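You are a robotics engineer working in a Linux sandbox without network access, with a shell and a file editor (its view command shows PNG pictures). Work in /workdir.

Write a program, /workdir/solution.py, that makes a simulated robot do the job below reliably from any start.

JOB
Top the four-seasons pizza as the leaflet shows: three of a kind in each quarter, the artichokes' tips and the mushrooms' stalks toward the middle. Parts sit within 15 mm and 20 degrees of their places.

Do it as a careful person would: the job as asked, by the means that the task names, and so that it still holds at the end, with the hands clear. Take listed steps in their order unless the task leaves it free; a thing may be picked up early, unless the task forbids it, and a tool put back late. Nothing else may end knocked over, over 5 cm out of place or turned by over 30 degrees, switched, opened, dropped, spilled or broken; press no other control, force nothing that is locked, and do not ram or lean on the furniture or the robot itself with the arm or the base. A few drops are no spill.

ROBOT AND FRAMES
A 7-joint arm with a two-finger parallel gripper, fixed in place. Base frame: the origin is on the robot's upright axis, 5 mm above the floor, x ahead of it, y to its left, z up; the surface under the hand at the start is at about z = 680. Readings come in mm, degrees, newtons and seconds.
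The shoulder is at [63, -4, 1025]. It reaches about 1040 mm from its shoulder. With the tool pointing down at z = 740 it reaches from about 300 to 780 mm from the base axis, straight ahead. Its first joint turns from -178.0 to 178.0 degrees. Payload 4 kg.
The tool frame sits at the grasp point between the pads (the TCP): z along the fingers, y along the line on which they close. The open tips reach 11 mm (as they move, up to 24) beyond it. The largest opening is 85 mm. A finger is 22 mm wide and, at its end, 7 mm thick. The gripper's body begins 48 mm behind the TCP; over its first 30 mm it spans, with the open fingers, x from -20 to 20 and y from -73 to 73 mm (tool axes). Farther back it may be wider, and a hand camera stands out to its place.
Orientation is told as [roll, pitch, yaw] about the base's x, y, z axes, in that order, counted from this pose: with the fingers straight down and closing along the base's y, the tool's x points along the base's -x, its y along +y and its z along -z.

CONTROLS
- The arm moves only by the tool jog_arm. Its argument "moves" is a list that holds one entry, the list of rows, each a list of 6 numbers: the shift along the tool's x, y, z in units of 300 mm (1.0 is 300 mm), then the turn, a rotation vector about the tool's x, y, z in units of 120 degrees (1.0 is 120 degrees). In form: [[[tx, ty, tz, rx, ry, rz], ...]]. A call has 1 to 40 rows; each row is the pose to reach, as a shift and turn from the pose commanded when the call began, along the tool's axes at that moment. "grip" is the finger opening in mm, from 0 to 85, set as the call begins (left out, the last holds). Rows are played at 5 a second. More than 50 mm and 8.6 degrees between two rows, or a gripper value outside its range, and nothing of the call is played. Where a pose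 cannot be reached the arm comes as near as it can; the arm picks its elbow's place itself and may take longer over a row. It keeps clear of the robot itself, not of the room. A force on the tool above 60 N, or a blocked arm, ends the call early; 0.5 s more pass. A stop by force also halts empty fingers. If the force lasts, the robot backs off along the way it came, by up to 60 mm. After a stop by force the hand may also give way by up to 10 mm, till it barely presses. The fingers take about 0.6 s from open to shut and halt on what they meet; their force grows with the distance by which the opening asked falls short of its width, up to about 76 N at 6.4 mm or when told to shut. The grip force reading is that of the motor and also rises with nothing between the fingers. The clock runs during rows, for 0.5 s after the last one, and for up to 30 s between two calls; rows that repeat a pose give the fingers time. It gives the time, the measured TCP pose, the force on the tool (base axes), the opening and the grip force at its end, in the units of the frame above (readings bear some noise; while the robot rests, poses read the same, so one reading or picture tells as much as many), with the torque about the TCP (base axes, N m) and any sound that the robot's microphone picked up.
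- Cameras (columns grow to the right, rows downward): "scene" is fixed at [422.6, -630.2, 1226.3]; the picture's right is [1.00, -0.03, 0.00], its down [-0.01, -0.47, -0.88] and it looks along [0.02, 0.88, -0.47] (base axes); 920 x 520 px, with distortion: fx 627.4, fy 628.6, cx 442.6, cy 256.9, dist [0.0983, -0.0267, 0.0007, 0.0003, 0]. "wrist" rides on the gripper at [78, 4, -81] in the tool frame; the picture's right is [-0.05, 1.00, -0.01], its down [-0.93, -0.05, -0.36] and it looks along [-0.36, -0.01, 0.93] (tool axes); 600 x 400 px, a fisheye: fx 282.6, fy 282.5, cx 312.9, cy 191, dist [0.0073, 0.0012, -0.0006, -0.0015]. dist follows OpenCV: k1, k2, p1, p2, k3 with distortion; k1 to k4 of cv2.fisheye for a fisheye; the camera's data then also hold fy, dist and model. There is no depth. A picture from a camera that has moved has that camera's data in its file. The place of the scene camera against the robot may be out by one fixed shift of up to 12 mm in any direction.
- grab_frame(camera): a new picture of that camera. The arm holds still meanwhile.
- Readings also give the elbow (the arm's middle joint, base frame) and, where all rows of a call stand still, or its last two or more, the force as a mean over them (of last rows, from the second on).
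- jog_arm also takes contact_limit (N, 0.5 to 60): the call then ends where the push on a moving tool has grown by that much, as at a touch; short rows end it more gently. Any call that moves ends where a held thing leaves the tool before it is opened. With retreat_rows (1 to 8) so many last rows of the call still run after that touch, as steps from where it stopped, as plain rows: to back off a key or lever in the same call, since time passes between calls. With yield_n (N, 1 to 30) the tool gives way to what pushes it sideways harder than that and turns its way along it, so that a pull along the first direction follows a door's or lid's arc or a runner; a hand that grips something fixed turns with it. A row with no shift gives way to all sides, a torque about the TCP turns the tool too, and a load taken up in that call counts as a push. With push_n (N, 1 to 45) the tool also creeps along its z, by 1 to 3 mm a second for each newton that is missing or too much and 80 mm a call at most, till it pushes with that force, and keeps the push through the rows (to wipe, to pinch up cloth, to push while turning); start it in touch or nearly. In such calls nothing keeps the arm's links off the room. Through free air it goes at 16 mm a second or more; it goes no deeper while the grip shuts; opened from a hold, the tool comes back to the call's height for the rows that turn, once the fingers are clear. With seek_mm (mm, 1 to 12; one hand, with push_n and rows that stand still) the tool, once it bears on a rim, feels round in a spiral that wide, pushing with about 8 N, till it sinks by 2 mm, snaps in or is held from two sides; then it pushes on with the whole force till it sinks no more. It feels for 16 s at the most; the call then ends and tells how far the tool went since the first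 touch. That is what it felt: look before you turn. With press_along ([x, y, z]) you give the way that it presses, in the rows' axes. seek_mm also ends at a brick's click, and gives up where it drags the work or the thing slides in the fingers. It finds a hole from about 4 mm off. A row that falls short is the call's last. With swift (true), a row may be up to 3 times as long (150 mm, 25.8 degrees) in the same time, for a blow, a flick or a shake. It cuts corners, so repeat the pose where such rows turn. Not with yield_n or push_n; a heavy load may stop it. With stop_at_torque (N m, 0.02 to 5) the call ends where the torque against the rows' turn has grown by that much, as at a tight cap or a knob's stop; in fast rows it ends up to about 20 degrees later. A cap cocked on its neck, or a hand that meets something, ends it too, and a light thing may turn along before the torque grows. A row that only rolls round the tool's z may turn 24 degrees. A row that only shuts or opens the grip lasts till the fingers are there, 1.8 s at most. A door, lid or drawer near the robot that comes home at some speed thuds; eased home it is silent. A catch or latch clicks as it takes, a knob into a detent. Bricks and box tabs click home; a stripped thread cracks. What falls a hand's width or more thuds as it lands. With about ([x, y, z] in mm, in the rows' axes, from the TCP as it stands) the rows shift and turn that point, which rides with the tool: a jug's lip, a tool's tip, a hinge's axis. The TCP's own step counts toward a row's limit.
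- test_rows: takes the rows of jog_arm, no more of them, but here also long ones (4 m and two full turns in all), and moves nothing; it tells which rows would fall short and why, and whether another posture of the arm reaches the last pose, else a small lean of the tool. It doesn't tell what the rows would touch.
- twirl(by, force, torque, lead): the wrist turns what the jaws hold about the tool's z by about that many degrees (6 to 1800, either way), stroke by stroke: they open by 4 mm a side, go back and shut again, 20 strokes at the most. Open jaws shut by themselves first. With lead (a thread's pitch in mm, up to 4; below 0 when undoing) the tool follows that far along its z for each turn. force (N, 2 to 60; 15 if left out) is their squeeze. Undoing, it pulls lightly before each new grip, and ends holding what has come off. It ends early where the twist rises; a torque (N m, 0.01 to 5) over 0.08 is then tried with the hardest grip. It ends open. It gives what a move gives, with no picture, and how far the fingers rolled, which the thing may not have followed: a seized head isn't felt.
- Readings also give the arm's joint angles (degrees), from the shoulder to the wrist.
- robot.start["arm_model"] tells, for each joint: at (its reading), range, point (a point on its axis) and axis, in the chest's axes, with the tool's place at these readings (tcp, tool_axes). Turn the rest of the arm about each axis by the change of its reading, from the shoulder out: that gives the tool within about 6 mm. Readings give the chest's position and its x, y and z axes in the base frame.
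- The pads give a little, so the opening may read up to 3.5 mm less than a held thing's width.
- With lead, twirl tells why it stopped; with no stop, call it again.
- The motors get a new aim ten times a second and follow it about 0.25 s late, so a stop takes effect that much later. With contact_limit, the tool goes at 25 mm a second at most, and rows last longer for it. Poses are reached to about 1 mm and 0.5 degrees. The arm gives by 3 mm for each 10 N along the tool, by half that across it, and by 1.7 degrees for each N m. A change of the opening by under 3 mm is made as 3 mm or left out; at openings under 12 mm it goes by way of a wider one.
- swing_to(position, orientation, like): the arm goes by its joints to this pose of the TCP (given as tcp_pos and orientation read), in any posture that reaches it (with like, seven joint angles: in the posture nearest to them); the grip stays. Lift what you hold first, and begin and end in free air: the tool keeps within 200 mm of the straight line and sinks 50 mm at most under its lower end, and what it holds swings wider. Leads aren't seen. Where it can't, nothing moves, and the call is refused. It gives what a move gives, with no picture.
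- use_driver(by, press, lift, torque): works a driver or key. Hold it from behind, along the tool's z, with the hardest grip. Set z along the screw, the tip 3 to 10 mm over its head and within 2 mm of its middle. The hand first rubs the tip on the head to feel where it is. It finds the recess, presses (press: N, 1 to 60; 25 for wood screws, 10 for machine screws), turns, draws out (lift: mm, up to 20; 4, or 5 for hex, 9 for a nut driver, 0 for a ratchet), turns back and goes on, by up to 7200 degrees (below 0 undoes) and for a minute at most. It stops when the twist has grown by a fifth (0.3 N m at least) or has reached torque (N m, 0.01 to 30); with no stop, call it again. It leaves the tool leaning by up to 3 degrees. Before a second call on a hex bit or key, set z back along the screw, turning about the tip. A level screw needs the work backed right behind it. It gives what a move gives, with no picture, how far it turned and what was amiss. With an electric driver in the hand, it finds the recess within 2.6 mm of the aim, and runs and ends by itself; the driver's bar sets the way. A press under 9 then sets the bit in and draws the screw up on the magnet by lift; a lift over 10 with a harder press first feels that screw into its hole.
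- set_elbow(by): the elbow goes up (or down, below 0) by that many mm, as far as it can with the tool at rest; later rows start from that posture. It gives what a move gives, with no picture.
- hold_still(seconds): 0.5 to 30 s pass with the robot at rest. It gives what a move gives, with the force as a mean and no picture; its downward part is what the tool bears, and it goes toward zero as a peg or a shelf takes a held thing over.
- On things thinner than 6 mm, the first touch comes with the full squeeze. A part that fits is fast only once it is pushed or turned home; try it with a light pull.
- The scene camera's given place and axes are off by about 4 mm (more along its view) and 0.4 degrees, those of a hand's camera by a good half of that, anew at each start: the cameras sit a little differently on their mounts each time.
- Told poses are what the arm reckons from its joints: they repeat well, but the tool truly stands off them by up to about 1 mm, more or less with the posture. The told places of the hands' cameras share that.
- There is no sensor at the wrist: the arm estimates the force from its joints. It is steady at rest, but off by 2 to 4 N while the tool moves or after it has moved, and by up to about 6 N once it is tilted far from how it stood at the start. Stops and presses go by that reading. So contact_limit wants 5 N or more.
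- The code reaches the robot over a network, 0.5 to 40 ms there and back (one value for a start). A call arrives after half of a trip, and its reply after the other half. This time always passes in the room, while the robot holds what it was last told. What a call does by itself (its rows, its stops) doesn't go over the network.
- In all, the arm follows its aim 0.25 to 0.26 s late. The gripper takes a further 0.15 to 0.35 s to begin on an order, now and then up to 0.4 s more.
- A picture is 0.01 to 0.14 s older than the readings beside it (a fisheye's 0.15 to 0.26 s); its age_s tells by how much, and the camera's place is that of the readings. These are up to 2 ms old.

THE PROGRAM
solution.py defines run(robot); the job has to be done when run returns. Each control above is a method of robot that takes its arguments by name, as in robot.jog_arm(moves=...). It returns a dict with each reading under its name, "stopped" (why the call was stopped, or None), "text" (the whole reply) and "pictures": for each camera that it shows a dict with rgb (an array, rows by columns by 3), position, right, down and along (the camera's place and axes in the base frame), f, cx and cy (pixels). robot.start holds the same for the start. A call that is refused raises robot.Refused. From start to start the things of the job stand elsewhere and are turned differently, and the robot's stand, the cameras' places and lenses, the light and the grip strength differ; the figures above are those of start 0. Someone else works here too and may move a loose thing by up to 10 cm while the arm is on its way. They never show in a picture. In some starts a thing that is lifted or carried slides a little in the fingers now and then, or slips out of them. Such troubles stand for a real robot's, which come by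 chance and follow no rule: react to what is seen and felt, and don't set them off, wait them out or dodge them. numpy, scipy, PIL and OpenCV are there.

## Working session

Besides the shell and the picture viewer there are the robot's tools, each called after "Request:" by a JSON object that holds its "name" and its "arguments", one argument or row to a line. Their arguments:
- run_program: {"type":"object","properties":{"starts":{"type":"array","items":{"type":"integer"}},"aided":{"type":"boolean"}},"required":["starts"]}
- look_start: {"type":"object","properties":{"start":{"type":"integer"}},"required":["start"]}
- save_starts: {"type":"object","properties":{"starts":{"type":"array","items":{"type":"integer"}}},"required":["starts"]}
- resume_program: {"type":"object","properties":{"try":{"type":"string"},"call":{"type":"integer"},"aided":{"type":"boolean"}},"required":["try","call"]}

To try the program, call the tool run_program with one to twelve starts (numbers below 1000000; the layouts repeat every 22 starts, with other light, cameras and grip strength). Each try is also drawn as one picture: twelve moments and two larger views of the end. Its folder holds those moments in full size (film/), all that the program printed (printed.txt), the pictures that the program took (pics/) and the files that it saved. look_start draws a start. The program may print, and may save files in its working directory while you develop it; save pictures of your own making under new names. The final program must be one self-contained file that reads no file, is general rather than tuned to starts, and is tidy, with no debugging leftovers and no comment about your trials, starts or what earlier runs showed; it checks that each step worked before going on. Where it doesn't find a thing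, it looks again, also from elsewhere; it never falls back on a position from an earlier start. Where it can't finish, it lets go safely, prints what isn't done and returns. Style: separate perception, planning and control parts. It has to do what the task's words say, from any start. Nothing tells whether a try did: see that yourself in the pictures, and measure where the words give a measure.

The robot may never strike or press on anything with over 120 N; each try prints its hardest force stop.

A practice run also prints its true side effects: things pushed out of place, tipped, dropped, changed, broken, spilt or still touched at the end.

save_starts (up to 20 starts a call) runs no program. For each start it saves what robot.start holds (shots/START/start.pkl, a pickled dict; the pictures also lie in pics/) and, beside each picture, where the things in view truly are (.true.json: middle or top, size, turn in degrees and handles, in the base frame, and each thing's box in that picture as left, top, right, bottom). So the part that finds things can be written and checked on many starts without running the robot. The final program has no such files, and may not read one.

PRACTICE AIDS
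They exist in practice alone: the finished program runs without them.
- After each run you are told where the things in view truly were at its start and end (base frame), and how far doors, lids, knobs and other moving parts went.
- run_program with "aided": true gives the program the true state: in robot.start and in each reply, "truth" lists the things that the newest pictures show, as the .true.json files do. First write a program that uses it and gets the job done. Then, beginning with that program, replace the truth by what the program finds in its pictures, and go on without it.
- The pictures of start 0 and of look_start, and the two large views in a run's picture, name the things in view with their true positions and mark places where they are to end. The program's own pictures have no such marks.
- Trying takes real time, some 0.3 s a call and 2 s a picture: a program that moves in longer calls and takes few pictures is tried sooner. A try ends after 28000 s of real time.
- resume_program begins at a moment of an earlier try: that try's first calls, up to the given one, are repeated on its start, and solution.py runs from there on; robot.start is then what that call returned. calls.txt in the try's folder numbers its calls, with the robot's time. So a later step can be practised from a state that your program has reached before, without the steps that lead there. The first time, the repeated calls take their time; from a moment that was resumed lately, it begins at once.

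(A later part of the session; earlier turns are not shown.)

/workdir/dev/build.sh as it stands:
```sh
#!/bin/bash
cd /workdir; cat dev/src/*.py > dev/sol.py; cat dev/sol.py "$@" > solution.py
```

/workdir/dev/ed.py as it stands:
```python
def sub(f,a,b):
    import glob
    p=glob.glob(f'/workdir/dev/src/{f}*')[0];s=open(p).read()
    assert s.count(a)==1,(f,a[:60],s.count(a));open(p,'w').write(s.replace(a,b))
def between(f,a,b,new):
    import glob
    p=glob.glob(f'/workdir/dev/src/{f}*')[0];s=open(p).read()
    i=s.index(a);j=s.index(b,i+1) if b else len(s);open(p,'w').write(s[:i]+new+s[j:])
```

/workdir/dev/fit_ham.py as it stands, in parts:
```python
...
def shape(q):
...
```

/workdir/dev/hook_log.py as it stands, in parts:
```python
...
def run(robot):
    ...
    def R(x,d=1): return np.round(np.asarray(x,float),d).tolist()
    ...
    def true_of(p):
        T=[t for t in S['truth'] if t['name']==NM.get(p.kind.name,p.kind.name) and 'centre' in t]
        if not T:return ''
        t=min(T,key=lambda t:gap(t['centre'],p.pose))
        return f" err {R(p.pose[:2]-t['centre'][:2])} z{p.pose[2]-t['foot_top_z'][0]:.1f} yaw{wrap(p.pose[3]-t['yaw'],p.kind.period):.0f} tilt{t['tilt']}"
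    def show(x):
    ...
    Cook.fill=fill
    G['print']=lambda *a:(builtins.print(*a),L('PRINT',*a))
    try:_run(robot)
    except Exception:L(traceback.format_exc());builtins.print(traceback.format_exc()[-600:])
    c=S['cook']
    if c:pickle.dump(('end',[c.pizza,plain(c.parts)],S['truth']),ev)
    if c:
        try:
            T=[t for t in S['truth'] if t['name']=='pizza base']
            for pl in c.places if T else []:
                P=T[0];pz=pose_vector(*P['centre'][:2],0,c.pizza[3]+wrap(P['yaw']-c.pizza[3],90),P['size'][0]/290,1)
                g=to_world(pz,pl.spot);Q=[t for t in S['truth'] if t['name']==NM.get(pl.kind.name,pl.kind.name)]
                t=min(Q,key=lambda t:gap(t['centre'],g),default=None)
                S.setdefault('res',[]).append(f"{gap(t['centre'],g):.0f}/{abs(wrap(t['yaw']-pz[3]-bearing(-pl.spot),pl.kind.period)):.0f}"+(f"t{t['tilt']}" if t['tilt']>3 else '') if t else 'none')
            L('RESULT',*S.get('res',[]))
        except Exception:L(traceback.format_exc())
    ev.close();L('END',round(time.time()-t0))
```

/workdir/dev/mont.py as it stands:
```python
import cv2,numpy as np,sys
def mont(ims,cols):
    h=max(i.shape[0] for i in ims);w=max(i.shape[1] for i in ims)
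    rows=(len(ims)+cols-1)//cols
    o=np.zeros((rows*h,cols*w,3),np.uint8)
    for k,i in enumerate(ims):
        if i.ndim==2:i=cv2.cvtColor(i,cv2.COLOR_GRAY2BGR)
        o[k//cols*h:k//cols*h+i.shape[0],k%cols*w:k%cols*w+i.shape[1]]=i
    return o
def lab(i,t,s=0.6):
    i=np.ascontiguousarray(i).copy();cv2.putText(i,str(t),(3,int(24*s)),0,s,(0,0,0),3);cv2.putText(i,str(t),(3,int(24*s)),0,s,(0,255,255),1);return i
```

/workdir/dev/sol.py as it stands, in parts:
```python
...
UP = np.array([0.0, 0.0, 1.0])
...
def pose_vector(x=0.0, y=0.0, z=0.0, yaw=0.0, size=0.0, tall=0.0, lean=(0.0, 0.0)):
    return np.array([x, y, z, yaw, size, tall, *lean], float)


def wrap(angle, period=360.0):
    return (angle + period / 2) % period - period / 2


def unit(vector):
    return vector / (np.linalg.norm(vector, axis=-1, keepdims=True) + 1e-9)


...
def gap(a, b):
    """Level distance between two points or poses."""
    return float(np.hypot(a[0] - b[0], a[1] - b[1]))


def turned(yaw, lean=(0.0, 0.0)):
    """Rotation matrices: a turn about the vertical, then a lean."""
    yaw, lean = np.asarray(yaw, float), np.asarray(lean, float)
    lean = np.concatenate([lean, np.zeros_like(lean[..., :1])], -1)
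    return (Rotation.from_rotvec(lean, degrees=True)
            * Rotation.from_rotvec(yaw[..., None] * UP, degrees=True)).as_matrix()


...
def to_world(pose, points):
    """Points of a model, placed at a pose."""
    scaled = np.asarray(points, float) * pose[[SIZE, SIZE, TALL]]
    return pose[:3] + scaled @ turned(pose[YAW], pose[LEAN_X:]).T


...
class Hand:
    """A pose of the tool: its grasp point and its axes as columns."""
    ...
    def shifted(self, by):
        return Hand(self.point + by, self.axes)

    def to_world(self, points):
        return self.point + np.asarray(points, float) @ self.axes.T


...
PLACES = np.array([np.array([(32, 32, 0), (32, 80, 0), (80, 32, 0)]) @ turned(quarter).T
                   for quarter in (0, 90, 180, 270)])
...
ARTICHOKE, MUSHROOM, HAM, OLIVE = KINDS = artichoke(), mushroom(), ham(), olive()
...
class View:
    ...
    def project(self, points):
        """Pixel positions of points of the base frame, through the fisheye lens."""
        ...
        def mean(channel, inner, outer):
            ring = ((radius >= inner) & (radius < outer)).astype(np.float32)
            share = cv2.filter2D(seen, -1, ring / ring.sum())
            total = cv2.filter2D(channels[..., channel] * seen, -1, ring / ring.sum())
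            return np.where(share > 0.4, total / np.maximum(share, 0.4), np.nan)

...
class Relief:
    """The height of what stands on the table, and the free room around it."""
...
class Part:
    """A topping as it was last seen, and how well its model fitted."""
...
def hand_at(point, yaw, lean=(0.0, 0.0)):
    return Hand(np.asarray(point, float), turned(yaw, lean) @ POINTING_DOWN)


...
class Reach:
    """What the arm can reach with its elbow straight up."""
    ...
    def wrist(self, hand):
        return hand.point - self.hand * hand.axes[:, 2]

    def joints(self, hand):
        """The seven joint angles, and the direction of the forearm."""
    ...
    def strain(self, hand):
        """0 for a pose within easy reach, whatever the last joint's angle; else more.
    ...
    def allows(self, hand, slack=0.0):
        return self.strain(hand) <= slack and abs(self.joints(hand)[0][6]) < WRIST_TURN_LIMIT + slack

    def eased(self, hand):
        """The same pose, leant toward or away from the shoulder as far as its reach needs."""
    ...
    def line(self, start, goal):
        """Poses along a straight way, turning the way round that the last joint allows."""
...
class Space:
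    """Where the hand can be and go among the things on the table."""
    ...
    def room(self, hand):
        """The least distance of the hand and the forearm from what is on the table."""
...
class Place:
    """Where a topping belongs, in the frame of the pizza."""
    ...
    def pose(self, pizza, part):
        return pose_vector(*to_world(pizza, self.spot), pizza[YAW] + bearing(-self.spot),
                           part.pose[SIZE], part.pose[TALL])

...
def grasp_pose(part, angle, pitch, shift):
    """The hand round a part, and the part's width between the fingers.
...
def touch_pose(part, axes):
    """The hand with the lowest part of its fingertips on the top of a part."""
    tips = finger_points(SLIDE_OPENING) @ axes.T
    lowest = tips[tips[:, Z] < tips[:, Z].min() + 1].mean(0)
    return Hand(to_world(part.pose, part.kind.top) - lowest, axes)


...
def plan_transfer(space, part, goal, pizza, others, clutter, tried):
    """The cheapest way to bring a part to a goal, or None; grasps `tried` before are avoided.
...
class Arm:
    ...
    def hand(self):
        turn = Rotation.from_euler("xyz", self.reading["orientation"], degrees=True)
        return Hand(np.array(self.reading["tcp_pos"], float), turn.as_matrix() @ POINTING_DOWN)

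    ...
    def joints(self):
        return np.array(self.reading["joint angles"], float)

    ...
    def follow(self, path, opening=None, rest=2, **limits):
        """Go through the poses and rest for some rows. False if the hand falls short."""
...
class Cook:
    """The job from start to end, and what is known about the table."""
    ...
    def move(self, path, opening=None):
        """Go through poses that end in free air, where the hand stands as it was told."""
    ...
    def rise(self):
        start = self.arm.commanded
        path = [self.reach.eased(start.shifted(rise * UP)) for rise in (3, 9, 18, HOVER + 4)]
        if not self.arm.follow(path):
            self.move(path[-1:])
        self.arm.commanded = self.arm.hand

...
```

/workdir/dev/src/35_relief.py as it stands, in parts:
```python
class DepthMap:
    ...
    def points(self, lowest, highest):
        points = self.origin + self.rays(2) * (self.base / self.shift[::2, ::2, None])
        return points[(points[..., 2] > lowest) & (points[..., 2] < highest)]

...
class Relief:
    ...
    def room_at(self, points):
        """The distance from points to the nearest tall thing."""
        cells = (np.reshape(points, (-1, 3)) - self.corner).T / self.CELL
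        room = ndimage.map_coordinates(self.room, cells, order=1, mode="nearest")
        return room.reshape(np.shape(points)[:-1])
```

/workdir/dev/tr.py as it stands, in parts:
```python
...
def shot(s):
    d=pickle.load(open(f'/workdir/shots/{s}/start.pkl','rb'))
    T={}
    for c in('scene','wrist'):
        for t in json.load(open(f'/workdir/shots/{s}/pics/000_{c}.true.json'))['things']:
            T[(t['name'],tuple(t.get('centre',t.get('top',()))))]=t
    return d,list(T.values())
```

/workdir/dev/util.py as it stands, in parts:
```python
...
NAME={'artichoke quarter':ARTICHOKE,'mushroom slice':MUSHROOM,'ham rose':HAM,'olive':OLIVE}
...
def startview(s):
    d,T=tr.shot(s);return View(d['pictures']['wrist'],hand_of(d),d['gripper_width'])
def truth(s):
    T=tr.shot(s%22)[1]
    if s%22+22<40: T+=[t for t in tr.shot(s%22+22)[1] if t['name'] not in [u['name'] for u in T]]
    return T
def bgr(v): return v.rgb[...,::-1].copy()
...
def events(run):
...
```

```bash
cd /workdir; for s in 8 13 17 20; do python3 dev/takes.py 018_start$s | head -14; done; for s in 6 7; do python3 dev/takes.py 018_start$s | head -16; done; grep -h PRESS runs/018_start6/log.txt | head -5; grep -h PRESS runs/018_start7/log.txt | head -3
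```

```text
== 018_start8
t196 arti 406,529 s0.69 z0.5 [105 0 0 36 0 35] HEM .66 S2.0 g0.1 0.0/1.0 0.1/2.2 0.7/2.1
t213 arti 406,529 s0.67 z0.7 [105 0 0 36 0 34] HEM .65 S2.0 g0.2 -0.0/0.7 -0.3/0.0 0.4/0.0
t230 arti 406,529 s0.67 z1.0 [105 0 0 36 0 35] HEM .67 S2.0 g0.1 -0.3/0.5 -0.3/0.9 0.3/1.0
t247 arti 406,529 s0.67 z1.1 [105 0 0 36 0 34] HEM .62 !touch L4.4 .64 f4:2.88 .52 .73
t431 ham 380,629 s0.67 z1.5 [340 0 5 41 0 25] HEM .67 S1.5 g0.1 0.6/-0.5 -0.2/-0.5 0.5/-0.6
t458 ham 844,148 s0.61 z1.5 [320 34 0 46 0 13] .75 .76 f1:0.90 .67 L1.4 .70
t498 ham 380,629 s0.65 z2.0 [40 0 5 46 0 21] HEM .65 S2.0 g0.0 -0.9/2.3 -0.7/2.2 -0.1/2.2
t657 oliv 572,240 s0.85 z0.6 [90 0 0 32 0 10] .81 L1.4 .75 f1:1.88 .74 .82
t762 oliv 515,213 s0.87 z0.3 P:All twelve toppings are in their places.
== 018_start13
t397 ham 170,516 s0.79 z-0.8 [220 0 0 39 0 27] HEM .72 S1.0 g0.0 0.6/1.2 -0.0/1.5 0.6/1.5
t420 ham 170,516 s0.78 z-0.8 [220 0 0 39 0 28] HEM .73 S1.0 g0.1 0.5/0.9 0.3/0.9 0.9/1.0
t438 ham 170,516 s0.78 z-0.7 [220 0 0 39 0 26] HEM .73 S2.0 g0.2 0.2/0.4 0.2/0.6 0.8/0.9
t455 ham 170,516 s0.78 z-0.2 [220 0 0 39 0 27] HEM .73 L3.7 .69 f2:0.65 .67 .75
t684 oliv 495,186 s0.84 z0.8 P:All twelve toppings are in their places.
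== 018_start17
t131 arti 225,308 s0.79 z0.9 [90 10 0 38 0 4] .15 P:etween the fingers
t155 arti 238,295 s0.18 z-25.2 P:ichoke: it wasn't where it had been seen
t232 arti 414,525 s0.70 z-0.9 [270 0 0 30 0 57] HEM .77 S2.0 g0.1 -0.1/1.2 -0.0/1.1 0.6/1.0
t252 arti 413,526 s0.75 z1.0 [255 0 -5 35 0 49] HEM .75 S1.0 g0.0 0.5/-0.2 -0.1/0.0 0.6/-0.1
t270 arti 414,526 s0.75 z3.1 [75 0 5 35 0 47] HEM .70 S2.0 g0.1 -0.9/-0.6 -0.8/-0.6 -0.2/-0.4
t292 arti 414,525 s0.72 z-0.5 [75 0 5 31 0 50] HEM .67 !touch L5.6 .56 f1:0.43 .39 f1:0.12 P:out of the fingers
t337 arti 415,516 s0.77 z-0.1 [75 0 5 31 0 54] HEM .64 L3.5 .62 f3:0.97 .60 .77
t465 mush 680,79 s0.78 z0.6 [52 0 -5 39 0 42] HEM .79 S1.5 g0.2 -0.1/1.1 -0.8/1.0 -0.0/1.1
t492 mush 679,78 s0.77 z-0.6 [52 0 -5 39 0 39] HEM .80 S1.5 g0.1 0.2/-0.6 -0.5/-0.4 0.2/-0.2
t509 mush 679,79 s0.77 z0.4 [52 0 -5 39 0 40] HEM .79 S1.5 g0.0 -0.1/1.1 -0.9/0.7 -0.2/0.6
t526 mush 679,78 s0.77 z-0.5 [52 0 -5 39 0 39] HEM .79 !touch L5.6 .76 f9:0.53 .39 f1:0.03 P:out of the fingers
t811 oliv 261,580 s0.80 z0.8 [0 0 5 33 0 30] HEM .72 S0.5 g0.1 0.3/1.7 -0.2/2.1 0.4/2.2
t833 oliv 272,526 s0.81 z0.9 [90 0 5 31 0 12] HEM .85 S1.5 g0.1 -0.2/1.1 -0.8/1.0 -0.2/1.0
== 018_start20
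t410 ham 349,-753 s0.75 z-1.2 [80 42 0 45 0 12] .77 .79 f1:0.48 .74 !pizza
t528 oliv 532,53 s0.81 z0.2 [90 0 0 23 180 29] HEM .67 S2.0 g0.0 0.1/2.0 0.2/1.6 0.8/1.7
t544 oliv 532,53 s0.83 z-0.2 [270 0 0 23 0 25] HEM .76 S1.0 g0.1 0.1/1.8 -0.4/2.9 0.2/2.9
t569 oliv 531,54 s0.75 z-0.7 [270 0 0 23 0 29] HEM .76 S2.0 g0.0 -0.5/1.9 -0.5/1.7 0.1/1.6
t585 oliv 531,54 s0.75 z0.0 [270 0 0 23 0 28] HEM .74 !touch L5.7 .71 f4:1.93 .78 .83
t663 oliv 339,-269 s0.88 z0.3 P:All twelve toppings are in their places.
== 018_start6
t193 arti 229,809 s0.72 z1.0 [0 -26 0 57 0 117] .53 .43 P:etween the fingers
t213 arti 229,809 s0.75 z-0.2 None P:it is out of reach
t226 arti 229,809 s0.73 z1.1 [0 -26 0 57 0 127] .55 .44 P:etween the fingers
t247 arti 229,809 s0.74 z-0.9 None P:it is out of reach
t267 arti 229,809 s0.73 z1.0 [0 -26 0 57 0 137] .56 .44 P:etween the fingers
t286 arti 229,809 s0.74 z-1.0 None P:it is out of reach
t341 mush 506,259 s0.78 z-0.2 [90 0 -5 51 0 19] HEM .81 S1.5 g0.6 0.5/-1.3 -0.2/-1.5 0.4/-1.5
t359 mush 506,259 s0.79 z0.8 [90 0 -5 51 0 18] HEM .81 S2.0 g0.1 0.4/-0.8 0.3/-0.7 1.0/-0.6
t376 mush 506,259 s0.78 z0.3 [90 0 -5 51 0 19] HEM .80 S2.0 g0.3 -0.0/1.1 -0.2/1.2 0.5/1.1
t393 mush 506,259 s0.77 z-0.1 [90 0 -5 51 0 17] HEM .80 !touch L6.6 P:omething beside it
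t406 mush 506,259 s0.78 z-0.6 [90 0 -5 51 0 28] HEM .80 !touch L6.7 P:omething beside it
t420 mush 506,259 s0.78 z0.8 [90 0 -5 51 0 35] HEM .80 !touch L5.5 .79 f10:0.08 P: closed on nothing
t497 mush 506,259 s0.77 z-0.7 [128 0 0 42 0 31] HEM .78 .76 f1:2.27 .42 f1:0.03 P:out of the fingers
t535 mush 503,262 s0.77 z-0.1 [90 0 -5 51 0 41] HEM .81 !touch L6.2 P:omething beside it
t551 mush 503,262 s0.78 z0.7 [128 0 0 42 0 45] HEM .78 .77 f1:3.05 .41 f1:0.08 P:out of the fingers
== 018_start7
t160 arti 229,538 s0.79 z0.3 [285 -10 -5 39 0 37] HEM .78 S1.0 g0.1 0.4/0.6 -0.2/0.9 0.4/0.9
t179 arti 229,538 s0.78 z0.7 [285 -10 -5 36 0 49] HEM .79 S-1.5 g0.0 0.2/-0.3 -0.2/1.1 0.3/1.1
t202 arti 229,538 s0.78 z0.9 [285 -10 -5 36 0 47] HEM .78 S1.0 g0.2 0.7/0.5 0.4/1.0 1.0/1.0
t220 arti 229,539 s0.77 z0.9 [285 -10 -5 36 0 47] HEM .75 .70 f5:1.48 .70 .75
t286 arti 274,780 s0.77 z1.8 None P:it is out of reach
t383 mush 558,53 s0.82 z1.2 [308 0 5 44 0 26] HEM .81 S2.0 g0.1 -0.5/0.0 -0.4/1.1 0.2/1.2
t402 mush 557,53 s0.82 z0.3 [158 0 -5 46 0 24] HEM .81 S1.5 g0.0 -0.5/0.6 -1.1/1.2 -0.5/1.2
t422 mush 559,52 s0.81 z1.0 [308 0 5 41 0 27] HEM .80 S2.0 g0.1 0.3/0.1 0.3/0.3 0.9/0.3
t443 mush 558,53 s0.80 z2.2 [308 0 5 44 0 23] HEM .79 L4.1 .77 f2:0.80 .77 .82
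t487 mush 482,100 s0.81 z1.8 [232 0 0 44 0 28] HEM .78 S1.5 g0.0 0.2/1.0 -0.2/0.0 0.4/0.0
t507 mush 483,102 s0.77 z1.9 [232 0 0 44 0 33] HEM .79 S2.0 g0.1 0.1/0.5 0.1/0.2 0.7/0.2
t523 mush 483,102 s0.76 z2.4 [232 0 0 44 0 32] HEM .76 S1.5 g0.0 0.3/-0.5 -0.3/-0.5 0.3/-0.5
t540 mush 483,102 s0.77 z1.8 [232 0 0 44 0 32] HEM .78 !touch L4.9 .74 f10:0.35 P: closed on nothing
t617 mush 479,100 s0.79 z1.5 [22 0 -5 46 0 40] HEM .80 !touch L6.2 P:omething beside it
t636 mush 478,100 s0.80 z1.4 [90 0 0 49 0 31] HEM .80 !touch L6.5 P:omething beside it
  PRESS 1.5 g0.6 0.4/-1.2 0.5/-1.3 -0.2/-1.5 0.4/-1.5
  PRESS 2.0 g0.1 0.4/-0.8 0.3/-0.7 1.0/-0.6
  PRESS 2.0 g0.3 -0.0/1.1 -0.2/1.2 0.5/1.1
  PRESS 2.0 g0.1 -0.7/0.4 -0.6/0.2 -0.0/0.2
  PRESS 1.5 g0.1 0.5/-0.1 0.4/0.0 0.0/-0.6 0.6/-0.7
  PRESS 1.0 g0.1 -0.1/0.8 -0.1/0.6 0.4/0.6 -0.2/0.9 0.4/0.9
  PRESS -1.5 g0.0 0.3/1.2 0.4/0.0 0.0/-0.2 0.3/-0.2 -0.1/0.0 0.4/0.1 -0.3/-0.3 0.2/-0.3 -0.2/1.1 0.3/1.1
  PRESS 1.0 g0.2 0.4/1.0 0.2/0.5 0.7/0.5 0.4/1.0 1.0/1.0
```

```bash
cd /workdir && cat > dev/a.py <<'EOF'
from util import *
for s in(7,6):
    d,_=tr.shot(s);reach=Reach(d);sp=Space(reach,startview(s))
    if s==7:print(d['arm_model']['range'],reach.shoulder,reach.upper,reach.fore,reach.hand)
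    V,E=events(f'018_start{s}');sp.relief=[r for n,a,r in E if n=='relief'][0]
    a=[a for n,a,r in E if n=='plan_transfer' and r is None][0];part=a[1]
    for ang in(0,180,90,270,105,285):
        for pitch in(10,18,26,34,42,-10,-18,-26,-34):
            g,_=grasp_pose(part,ang,pitch,0);st=max(reach.strain(g),reach.strain(g.shifted(28*UP)))
            if st<14:print(s,ang,pitch,f"strain {st:.0f} room {sp.room(g):.0f}",reach.joints(g)[0].round(),round(np.linalg.norm(reach.wrist(g)-reach.shoulder)))
EOF
python3 dev/a.py
```

```text
[[-175.0, 175.0], [-126.0, 126.0], [-175.0, 175.0], [2.0, 145.0], [-175.0, 175.0], [-117.0, 117.0], [-175.0, 175.0]] [  59.8    0.  1024.8] 420.75328875720044 314.4420614358073 309.5000807754335
7 0 26 strain 0 room -20 [ 81.  66.   0.  34.  18.  61. -44.] 704
7 0 34 strain 0 room -20 [ 83.  61.   0.  49.  29.  47. -56.] 670
7 0 42 strain 0 room -20 [ 85.  58.   0.  60.  47.  38. -74.] 638
7 180 -26 strain 0 room -20 [ 81.  66.   0.  34.  18.  61. 136.] 704
7 180 -34 strain 0 room -20 [ 83.  61.   0.  49.  29.  47. 124.] 670
7 90 42 strain 7 room -30 [ 60.  76.   0.  19. -42.  75.  81.] 725
6 0 -18 strain 12 room -2 [  76.   86.    0.    9.   -6.   68. -159.] 733
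6 0 -26 strain 0 room -4 [  75.   75.    0.   39.  -13.   43. -152.] 694
6 0 -34 strain 0 room -7 [  74.   70.    0.   54.  -28.   26. -136.] 657
6 180 18 strain 12 room -2 [76. 86.  0.  9. -6. 68. 21.] 733
6 180 26 strain 0 room -4 [ 75.  75.   0.  39. -13.  43.  28.] 694
6 180 34 strain 0 room -7 [ 74.  70.   0.  54. -28.  26.  44.] 657
6 180 42 strain 0 room -10 [ 72.  69.   0.  64. -65.  17.  82.] 625
```

```bash
cd /workdir && cat dev/src/35_relief.py && cat > dev/a.py <<'EOF'
from util import *
ims=[]
for s,pitch in((7,26),(6,-26)):
    d,_=tr.shot(s);reach=Reach(d);sp=Space(reach,startview(s))
    V,E=events(f'018_start{s}');R=sp.relief=[r for n,a,r in E if n=='relief'][0]
    i=[i for i,(n,a,r) in enumerate(E) if n=='plan_transfer' and r is None][0];part=E[i][1][1];v=E[i-1][1][0][0]
    g,_=grasp_pose(part,0,pitch,0);print((R.room_at(g.to_world(sp.balls[:,:3]))-sp.balls[:,3]).round())
    im=bgr(v);P=R.points[np.linalg.norm(R.points[:,:2]-part.pose[:2],axis=1)<130]
    for p in v.project(P):cv2.circle(im,tuple(int(x) for x in p),1,(255,0,0),-1)
    print(len(P),np.percentile(P[:,2]-R.table,[0,50,100]) if len(P) else '',[(t['name'],t['size'],round(gap(t['centre'],part.pose))) for t in v.truth if 'centre' in t and gap(t['centre'],part.pose)<110])
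    ims.append(im)
cv2.imwrite('view/a.jpg',np.hstack(ims))
EOF
python3 dev/a.py
```

```text
class DepthMap:
    """Depths under the first of two pictures that were taken side by side."""
    FOCAL, HALF, DISPARITIES = 200.0, 320, 112

    def __init__(self, first, second):
        self.origin = first.position
        self.base = np.linalg.norm(second.position - first.position)
        across = unit(second.position - first.position)
        along = unit(np.cross(across, UP))
        self.axes = np.array([across, along, np.cross(across, along)])
        (left, seen), (right, also_seen) = (view.sample(view.position + self.rays(1), view.rgb,
                                                        view.clear) for view in (first, second))
        matcher = cv2.StereoSGBM_create(0, self.DISPARITIES, 5, P1=300, P2=2400, disp12MaxDiff=1,
                                        preFilterCap=31, uniquenessRatio=12, speckleWindowSize=80,
                                        speckleRange=1, mode=cv2.STEREO_SGBM_MODE_HH)
        border = ((0, 0), (self.DISPARITIES, 0), (0, 0))
        shift = matcher.compute(np.pad(left, border), np.pad(right, border))
        shift = shift[:, self.DISPARITIES:] / 16.0
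        rows, columns = np.indices(shift.shape)
        partner = np.clip(columns - shift, 0, 2 * self.HALF).astype(int)
        both = ndimage.binary_erosion(seen > 0.99, iterations=3)
        both &= ndimage.binary_erosion(also_seen > 0.99, iterations=3)[rows, partner]
        self.shift = np.where(both & (shift > 2), shift, np.nan).astype(np.float32)

    def rays(self, step):
        return plane_grid(self.axes[2] * self.FOCAL, self.HALF, step, *self.axes[:2])

    def points(self, lowest, highest):
        points = self.origin + self.rays(2) * (self.base / self.shift[::2, ::2, None])
        return points[(points[..., 2] > lowest) & (points[..., 2] < highest)]

    def verdict(self, points):
        """Per point: 1 if a surface is seen there, -1 if something behind it, else 0."""
        local = (points - self.origin) @ self.axes.T
        scale = self.FOCAL / np.maximum(local[:, 2], 1)
        column, row = np.round(local[:, :2].T * scale + self.HALF).astype(int)
        inside = (np.minimum(column, row) >= 0) & (np.maximum(column, row) <= 2 * self.HALF)
        ratio = np.where(inside, self.shift[row * inside, column * inside], np.nan)
        ratio = ratio / (self.base * scale)
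        return (np.abs(ratio - 1) < 0.04).astype(np.int8) - (ratio < 0.93)


class Relief:
    """The height of what stands on the table, and the free room around it."""
    CELL, HALF, LOWEST, TALL, HIGHEST = 10.0, 850.0, 36.0, 92.0, 340.0

    def __init__(self, pairs, middle, table):
        self.table = table
        self.corner = np.r_[middle[:2] - self.HALF, table]
        maps = [DepthMap(*pair) for pair in pairs]
        points = np.vstack([depths.points(table + self.LOWEST, table + self.HIGHEST)
                            for depths in maps])
        points = points[np.abs(points[:, :2] - middle[:2]).max(1) < self.HALF]
        verdicts = np.array([depths.verdict(points) for depths in maps])
        agreeing, denying = (verdicts > 0).sum(0), (verdicts < 0).sum(0)
        self.points = points[(agreeing >= 2) & (agreeing > denying)]
        self.heights = np.zeros((round(2 * self.HALF / self.CELL) + 1,) * 2)
        cells = tuple(np.round((self.points - self.corner)[:, :2].T / self.CELL).astype(int))
        np.maximum.at(self.heights, cells, self.points[:, 2] - table)
        counts = np.zeros_like(self.heights)
        np.add.at(counts, cells, 1)
        self.heights[ndimage.uniform_filter(counts, 3) < 1.5] = 0
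        # Reflections in steel pass for low things, so only what rises higher is kept.
        things, count = ndimage.label(self.heights > 0, np.ones((3, 3)))
        tall_cells = np.bincount(things[self.heights > self.TALL], minlength=count + 1)
        self.heights[tall_cells[things] < 6] = 0
        self.heights[ndimage.distance_transform_edt(self.heights <= self.TALL, self.CELL) > 55] = 0
        levels = np.arange(0, self.HIGHEST + 150, self.CELL)
        solid = (self.heights[..., None] > 0) & (levels < self.heights[..., None] + self.CELL / 2)
        solid[0, 0, 0] = True
        self.room = ndimage.distance_transform_edt(~solid, self.CELL).astype(np.float32)

    def room_at(self, points):
        """The distance from points to the nearest tall thing."""
        cells = (np.reshape(points, (-1, 3)) - self.corner).T / self.CELL
        room = ndimage.map_coordinates(self.room, cells, order=1, mode="nearest")
        return room.reshape(np.shape(points)[:-1])


[-20.  -5.  19.  28.   7.  56.  21.  67.  40.  71. 101. 140. 179.]
2401 [ 36.01 154.77 284.29] [('artichoke quarter', [45.0, 29.0, 13.0], 1)]
[ 59.  59.  14.  -4.  75.   4.  66.  52.  59.  73. 106. 139. 171.]
1121 [ 36.45 120.44 212.57] [('artichoke quarter', [43.0, 28.0, 12.0], 1)]
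```

View /workdir/view/a.jpg

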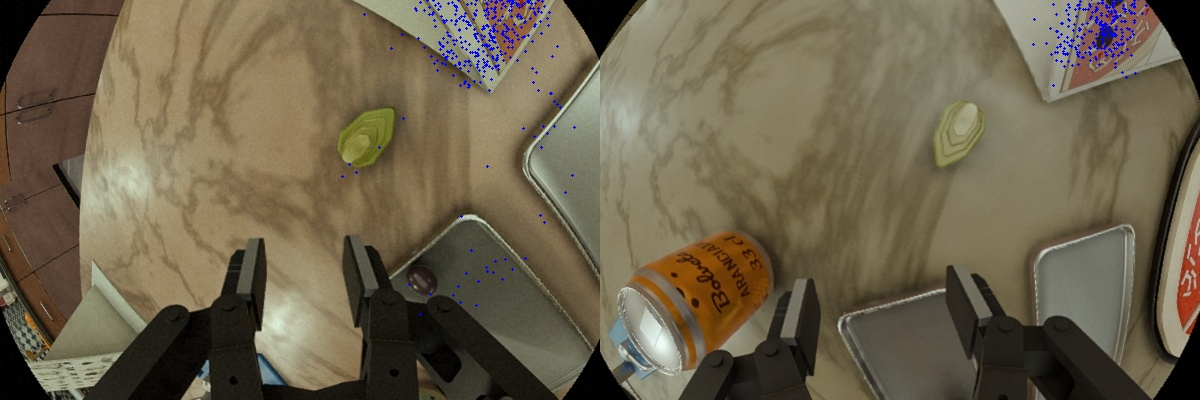

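```bash
cd /workdir && cat > dev/t_rel3.py <<'EOF'
from util import *
ims=[]
for g in sys.argv[1:]:
    V,E=events(g);R0=[r for n,a,r in E if n=='relief'][0];views=[a for n,a,r in E if n=='find_parts'][0][0]
    rows=[views[:19],views[19:]];t=time.time();R=Relief([p for r in rows for p in zip(r,r[1:])],R0.corner+R0.HALF,R0.table)
    col=[]
    for r in (R0,R):
        im=cv2.applyColorMap(np.clip(r.heights*.75,0,255).astype(np.uint8),cv2.COLORMAP_TURBO);im[r.heights==0]=0;im=cv2.resize(im,None,fx=3,fy=3,interpolation=0)
        for t in truth(int(g.split('start')[1])):
            if t['name'] in NAME:c=(np.array(t['centre'][:2])-r.corner[:2])*.3+1;cv2.circle(im,(int(c[1]),int(c[0])),4,(255,255,255),1)
        col.append(lab(im[70:-70,70:-70].copy(),g))
    ims.append(np.vstack(col));del V,E,views,rows
cv2.imwrite('view/a.jpg',np.hstack(ims))
EOF
python3 dev/t_rel3.py 018_start7 018_start6 018_start8 018_start13
```

```text
(no output)
```

View /workdir/view/a.jpg

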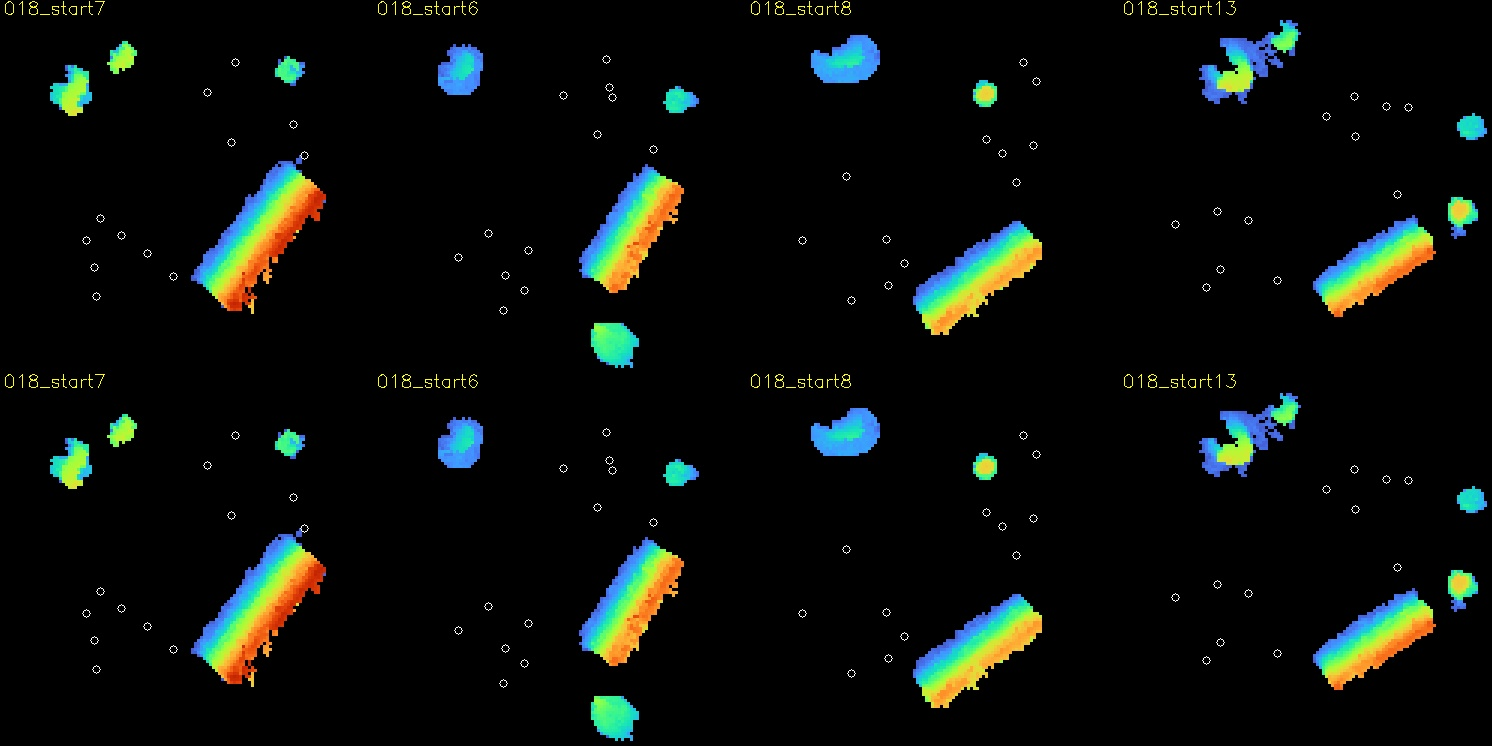

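```bash
cd /workdir && python3 - <<'EOF'
import sys;sys.path.insert(0,'/workdir/dev')
from ed import *
sub('35','''        levels = np.arange''','''        self.heights *= ndimage.binary_opening(self.heights > 0, np.ones((3, 3))) | (self.heights > self.TALL)
        levels = np.arange''')
EOF
cat > dev/t_all.py <<'EOF'
from util import *
class C0:
    def area_met(s,*a):return 0.
for s in range(22):
    d,_=tr.shot(s);reach=Reach(d);sp=Space(reach,startview(s));T=truth(s)
    P=[t for t in T if t['name']=='pizza base'][0];sz=P['size'][0]/290;table=min(t['foot_top_z'][0] for t in T if t['name'] in NAME)
    pz=pose_vector(*P['centre'][:2],table+11,P['yaw'],sz,.95)
    R=sp.relief=Relief.__new__(Relief);R.table=table;R.room_at=lambda p:np.full(np.shape(p)[:-1],500.)
    out=[]
    for t in T:
        if t['name'] not in NAME or gap(t['centre'],reach.shoulder)<690:continue
        k=NAME[t['name']];part=Part(k,pose_vector(*t['centre'][:2],t['foot_top_z'][0],t['yaw'],sz,.95),1)
        r=plan_transfer(sp,part,Place(k,PLACES[KINDS.index(k)][0]).pose(pz,part),pz,[],C0(),[])
        if r is None or r.cost>17 or r.extra_turn%k.period:out.append((k.name[:3],round(gap(t['centre'],reach.shoulder)),r and (*r.way[:2],int(r.extra_turn),round(r.cost))))
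    if out:print(s,sum(t['name'] in NAME for t in T),*out)
EOF
python3 dev/t_all.py
cat > dev/hook_drag.py <<'EOF'


def run(robot):
    log=open('log.txt','w',buffering=1);c=Cook(robot);arm=c.arm;reach=c.reach
    T=robot.start['truth'];NAME={'artichoke quarter':ARTICHOKE,'mushroom slice':MUSHROOM,'ham rose':HAM,'olive':OLIVE}
    low=min(t['foot_top_z'][0] for t in T if t['name'] in NAME);done=[]
    for t in [t for t in T if t['name'] in NAME and t['foot_top_z'][0]>low+2]:
        kind=NAME[t['name']];D=[d for d in T if 'dish' in d['name']]
        part=Part(kind,pose_vector(*t['centre'][:2],t['foot_top_z'][0],t['yaw'],.95,.95),1)
        O=[h for h in (touch_pose(part,hand_at((0,0,0),t['yaw']+f).axes) for f in(0,180)) if reach.allows(h) and reach.allows(h.shifted(30*UP))]
        if not O or kind in done:continue
        done.append(kind);g=O[0];p=g.point
        top=reach.eased(g.shifted(280*UP));h=arm.commanded
        up=reach.eased(Hand(np.r_[h.point[:2],top.point[2]],h.axes))
        c.move(reach.line(h,up)+reach.line(up,top),8)
        D=[d for d in robot.grab_frame(camera='wrist')['truth'] if 'dish' in d['name']]+D
        d=min(D,key=lambda d:gap(d['centre'],p));L=(np.array(d['centre'])-p)@turned(d['yaw']);way=unit(turned(d['yaw'])@(np.sign(L)*(1,1,0)))
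        c.move(reach.line(arm.commanded,g.shifted(28*UP)));arm.follow([g.shifted(z*UP) for z in(14,8,5.5)]);F=[];S=[]
        for z in np.arange(4,-5.5,-1.):
            ok=arm.follow([g.shifted(z*UP)],rest=2);F.append(arm.reading['mean force'][2]);S.append(f"{z:.0f}:{arm.hand.point[2]-p[2]:.1f}/{F[-1]:.1f}"+'!'*(not ok))
            if len(F)>2 and F[-1]-np.mean(F[:2])>3:break
        g0=(arm.opening,arm.reading['grasp_force']);s=arm.commanded
        ok=arm.follow([s.shifted(way*k) for k in np.arange(1,11)*2.]);g1=(ok,arm.opening,arm.reading['grasp_force'],arm.reading['contact_force'][2])
        c.rise();c.move([reach.eased(arm.commanded.shifted(30*UP))])
        R=robot.grab_frame(camera='wrist')['truth']+robot.grab_frame(camera='scene')['truth']
        n=min([u for u in R if u['name']==t['name']],key=lambda u:gap(u['centre'],p));e=[u for u in R if u['name']==d['name']]
        print(kind.name[:4],*S,g0,g1,f"part {(np.array(n['centre'])-t['centre'])@way:.0f} turn {wrap(n['yaw']-t['yaw']):.0f} tilt {n['tilt']} dish {gap(e[0]['centre'],d['centre']) if e else -1:.0f}",file=log)
EOF
bash dev/build.sh dev/hook_drag.py
```

```text
3 12 ('art', 797, (0, 18, 0, 17))
6 12 ('art', 827, (0, -26, 0, 20))
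8 12 ('oli', 835, (0, 26, -30, 18))
12 12 ('mus', 882, (22, 34, -30, 18))
16 12 ('art', 806, (90, 26, 30, 8))
```

Request:
{"name": "run_program", "arguments": {
  "starts": [6,7,17],
  "aided": true
}}

```text
start 6: the program ran to its end; ended at 106 s after 76 calls; force stops 0; side effects: none; picture: runs/019_start6/film.png
truly, at the start (base frame, mm): artichoke quarter middle [177.0, 624.0, 714.0], turned -6.0 degrees; artichoke quarter middle [49.0, 508.0, 710.0], turned -70.0 degrees; artichoke quarter middle [228.0, 810.0, 710.0], turned -175.0 degrees; mushroom slice middle [646.0, 315.0, 714.0], turned -178.0 degrees; mushroom slice middle [506.0, 260.0, 714.0], turned -144.0 degrees; mushroom slice middle [763.0, 309.0, 710.0], turned 10.0 degrees; ham rose middle [563.0, 391.0, 715.0], turned -95.0 degrees; ham rose middle [-71.0, 652.0, 711.0], turned 83.0 degrees; ham rose middle [699.0, 379.0, 715.0], turned -27.0 degrees; olive middle [588.0, 160.0, 713.0], turned -126.0 degrees; olive middle [55.0, 671.0, 717.0], turned -120.0 degrees; olive middle [20.0, 664.0, 717.0], turned -79.0 degrees; pizza base middle [349.0, 495.0, 716.0], turned -1.0 degrees; pizza tin middle [349.0, 495.0, 711.0], turned -1.0 degrees; mushroom dish middle [520.0, 353.0, 711.0], turned -23.0 degrees
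truly, at the end (base frame, mm): artichoke quarter middle [157.0, 622.0, 714.0], turned -6.0 degrees; artichoke quarter middle [49.0, 508.0, 710.0], turned -70.0 degrees; artichoke quarter middle [228.0, 810.0, 710.0], turned -175.0 degrees; mushroom slice middle [664.0, 321.0, 714.0], turned -178.0 degrees; mushroom slice middle [506.0, 260.0, 714.0], turned -144.0 degrees; mushroom slice middle [763.0, 309.0, 710.0], turned 10.0 degrees; ham rose middle [545.0, 383.0, 715.0], turned -95.0 degrees; ham rose middle [-71.0, 652.0, 711.0], turned 83.0 degrees; ham rose middle [699.0, 379.0, 715.0], turned -27.0 degrees; olive middle [588.0, 160.0, 713.0], turned -126.0 degrees; olive middle [52.0, 689.0, 717.0], turned -120.0 degrees; olive middle [20.0, 664.0, 717.0], turned -79.0 degrees; olive dish middle [51.0, 689.0, 711.0], turned -36.0 degrees; artichoke dish middle [155.0, 612.0, 711.0], turned -42.0 degrees; drink can middle [64.0, 885.0, 760.0], turned 82.0 degrees; colour button middle [-121.0, 800.0, 712.0], turned 7.0 degrees

start 7: the program ran to its end; ended at 83 s after 58 calls; force stops 0; side effects: none; picture: runs/019_start7/film.png
truly, at the start (base frame, mm): artichoke quarter middle [62.0, 457.0, 843.0], turned 159.0 degrees; artichoke quarter middle [229.0, 538.0, 847.0], turned 68.0 degrees; artichoke quarter middle [274.0, 780.0, 843.0], turned -46.0 degrees; mushroom slice middle [482.0, 101.0, 847.0], turned 64.0 degrees; mushroom slice middle [558.0, 52.0, 847.0], turned 124.0 degrees; mushroom slice middle [599.0, 256.0, 847.0], turned -117.0 degrees; ham rose middle [539.0, 171.0, 849.0], turned -146.0 degrees; ham rose middle [-38.0, 550.0, 845.0], turned -18.0 degrees; ham rose middle [646.0, 80.0, 849.0], turned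 172.0 degrees; olive middle [169.0, 742.0, 850.0], turned -128.0 degrees; olive middle [744.0, 88.0, 846.0], turned -71.0 degrees; olive middle [675.0, 344.0, 846.0], turned -109.0 degrees; pizza base middle [375.0, 384.0, 850.0], turned -57.0 degrees; artichoke dish middle [213.0, 559.0, 844.0], turned -42.0 degrees; pizza tin middle [375.0, 384.0, 844.0], turned -57.0 degrees; olive dish middle [106.0, 653.0, 844.0], turned 139.0 degrees
truly, at the end (base frame, mm): artichoke quarter middle [62.0, 457.0, 843.0], turned 159.0 degrees; artichoke quarter middle [228.0, 557.0, 847.0], turned 68.0 degrees; mushroom slice middle [480.0, 118.0, 847.0], turned 64.0 degrees; mushroom slice middle [558.0, 52.0, 847.0], turned 124.0 degrees; mushroom slice middle [599.0, 256.0, 847.0], turned -117.0 degrees; ham rose middle [538.0, 190.0, 849.0], turned -146.0 degrees; ham rose middle [-38.0, 550.0, 845.0], turned -18.0 degrees; ham rose middle [646.0, 80.0, 849.0], turned 172.0 degrees; olive middle [744.0, 88.0, 846.0], turned -71.0 degrees; olive middle [675.0, 344.0, 846.0], turned -109.0 degrees; mushroom dish middle [527.0, 194.0, 844.0], turned -42.0 degrees; ham dish middle [638.0, 106.0, 844.0], turned 135.0 degrees; pizza base middle [375.0, 384.0, 850.0], turned -57.0 degrees; pizza tin middle [375.0, 384.0, 844.0], turned -57.0 degrees; pizza leaflet middle [553.0, 644.0, 983.0], turned -38.0 degrees

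start 17: the program ran to its end; ended at 105 s after 76 calls; force stops 0; side effects: none; picture: runs/019_start17/film.png
truly, at the start (base frame, mm): artichoke quarter middle [225.0, 307.0, 704.0], turned -26.0 degrees; artichoke quarter middle [335.0, 440.0, 707.0], turned 36.0 degrees; artichoke quarter middle [413.0, 526.0, 707.0], turned 39.0 degrees; mushroom slice middle [679.0, 79.0, 707.0], turned 0.0 degrees; mushroom slice middle [413.0, 706.0, 704.0], turned 21.0 degrees; mushroom slice middle [495.0, -85.0, 704.0], turned -31.0 degrees; ham rose middle [452.0, -25.0, 706.0], turned -149.0 degrees; ham rose middle [623.0, -65.0, 709.0], turned -179.0 degrees; ham rose middle [196.0, 617.0, 706.0], turned -41.0 degrees; olive middle [262.0, 581.0, 711.0], turned 49.0 degrees; olive middle [661.0, -155.0, 707.0], turned -46.0 degrees; olive middle [272.0, 526.0, 711.0], turned 126.0 degrees; olive dish middle [262.0, 550.0, 704.0], turned 109.0 degrees; artichoke dish middle [364.0, 459.0, 704.0], turned -58.0 degrees; portion ring middle [80.0, 718.0, 702.0], turned 0.0 degrees; colour button middle [187.0, 743.0, 705.0], turned -5.0 degrees
truly, at the end (base frame, mm): artichoke quarter middle [225.0, 307.0, 704.0], turned -26.0 degrees; artichoke quarter middle [339.0, 459.0, 707.0], turned 36.0 degrees; artichoke quarter middle [413.0, 526.0, 707.0], turned 39.0 degrees; mushroom slice middle [656.0, 88.0, 707.0], turned 0.0 degrees; mushroom slice middle [413.0, 706.0, 704.0], turned 21.0 degrees; mushroom slice middle [495.0, -85.0, 704.0], turned -31.0 degrees; ham rose middle [452.0, -25.0, 706.0], turned -149.0 degrees; ham rose middle [642.0, -70.0, 709.0], turned -179.0 degrees; ham rose middle [196.0, 617.0, 706.0],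 turned -41.0 degrees; olive middle [253.0, 562.0, 711.0], turned 49.0 degrees; olive middle [661.0, -155.0, 707.0], turned -46.0 degrees; olive middle [272.0, 526.0, 711.0], turned 126.0 degrees; olive dish middle [262.0, 550.0, 704.0], turned 109.0 degrees; artichoke dish middle [364.0, 459.0, 704.0], turned -58.0 degrees; colour button middle [187.0, 743.0, 705.0], turned -5.0 degrees; pump knob middle [124.0, 759.0, 708.0], turned -11.0 degrees
```

```bash
cd /workdir && cat runs/019*/log.txt | sed 's/np.True_/T/'
```

```text
arti 4:4.2/-0.5 3:3.2/-0.4 2:2.3/-0.3 1:1.1/0.2 0:-0.1/0.2 -1:-1.1/0.2 -2:-2.0/-0.0 -3:-2.9/0.5 -4:-3.1/2.3 -5:-3.2/4.5 (7.2, 0.0) (True, 7.2, 0.7, 4.1) part 19 turn 0 tilt 0 dish 0
mush 4:3.8/0.9 3:2.6/0.3 2:1.7/0.1 1:0.6/0.2 0:-0.3/0.3 -1:-0.7/0.3 -2:-1.4/0.8 -3:-1.7/1.2 -4:-1.9/2.5 -5:-2.1/4.6 (7.2, 0.6) (True, 7.2, 0.1, 5.0) part 25 turn 0 tilt 1 dish 0
ham  4:4.3/-2.1 3:3.3/-2.0 2:2.1/-1.6 1:1.2/-1.3 0:0.1/-0.9 -1:-0.4/-0.9 -2:-1.4/-0.1 -3:-2.4/1.1 (7.2, 0.5) (True, 7.2, 0.2, 1.6) part 20 turn 0 tilt 0 dish 0
oliv 4:4.2/1.4 3:2.9/1.0 2:2.1/0.8 1:1.8/0.8 0:1.0/1.0 -1:-0.8/0.6 -2:-1.1/1.6 -3:-1.3/2.9 -4:-1.3/4.6 (7.2, 0.3) (True, 7.2, 0.6, 3.2) part 21 turn 0 tilt 0 dish 0
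arti 4:3.8/-0.9 3:2.6/-0.7 2:1.5/-0.7 1:1.5/-0.8 0:-0.5/-1.4 -1:-1.5/-1.4 -2:-2.4/-1.5 -3:-3.4/-1.6 -4:-3.6/-0.5 -5:-3.6/2.4 (8.1, 0.8) (True, 7.6, 0.1, 3.0) part 20 turn 0 tilt 0 dish 0
mush 4:4.8/0.2 3:3.8/-0.0 2:2.7/-0.1 1:2.0/-0.1 0:0.7/-0.6 -1:-0.2/-0.9 -2:-0.9/-0.8 -3:-1.7/0.3 -4:-2.2/1.1 -5:-2.6/2.5 (7.6, 0.2) (True, 8.1, 0.2, 2.5) part 19 turn 0 tilt 1 dish 0
ham  4:4.8/-1.0 3:3.5/-0.5 2:2.6/-0.7 1:1.7/-0.5 0:0.6/-0.3 -1:-0.6/-0.5 -2:-1.2/0.1 -3:-2.3/0.9 -4:-2.7/1.7 -5:-3.2/2.9 (8.1, 0.2) (True, 7.6, 0.2, 2.1) part 20 turn 0 tilt 0 dish 0
oliv 4:4.2/-1.2 3:3.2/-0.7 2:1.9/-0.7 1:1.0/-0.8 0:0.0/-1.1 -1:-1.0/-0.9 -2:-1.5/-0.1 -3:-1.9/1.0 -4:-2.0/2.6 (8.1, 0.5) (True, 8.1, 0.6, 3.0) part 18 turn 0 tilt 0 dish 0
arti 4:4.7/-0.2 3:3.5/0.2 2:2.4/-0.3 1:1.6/0.2 0:0.4/1.5 -1:-0.6/1.4 -2:-1.6/0.1 -3:-2.5/0.3 -4:-2.8/0.9 -5:-3.0/3.2 (7.2, 0.5) (True, 7.2, 0.3, 4.7) part 19 turn 0 tilt 0 dish 0
mush 4:4.6/0.0 3:3.7/0.0 2:2.6/-0.6 1:1.6/0.2 0:0.6/0.6 -1:0.0/1.1 -2:-0.3/2.2 -3:-0.8/4.0 (7.2, 0.4) (True, 7.2, 0.1, 4.9) part 16 turn 0 tilt 1 dish 0
ham  4:4.3/0.0 3:3.2/1.7 2:2.1/0.9 1:1.1/0.3 0:0.1/0.8 -1:-0.6/1.4 -2:-1.3/2.1 -3:-1.8/2.8 -4:-2.3/4.1 (7.2, 0.0) (True, 7.2, 0.0, 2.7) part 19 turn 0 tilt 0 dish 0
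```

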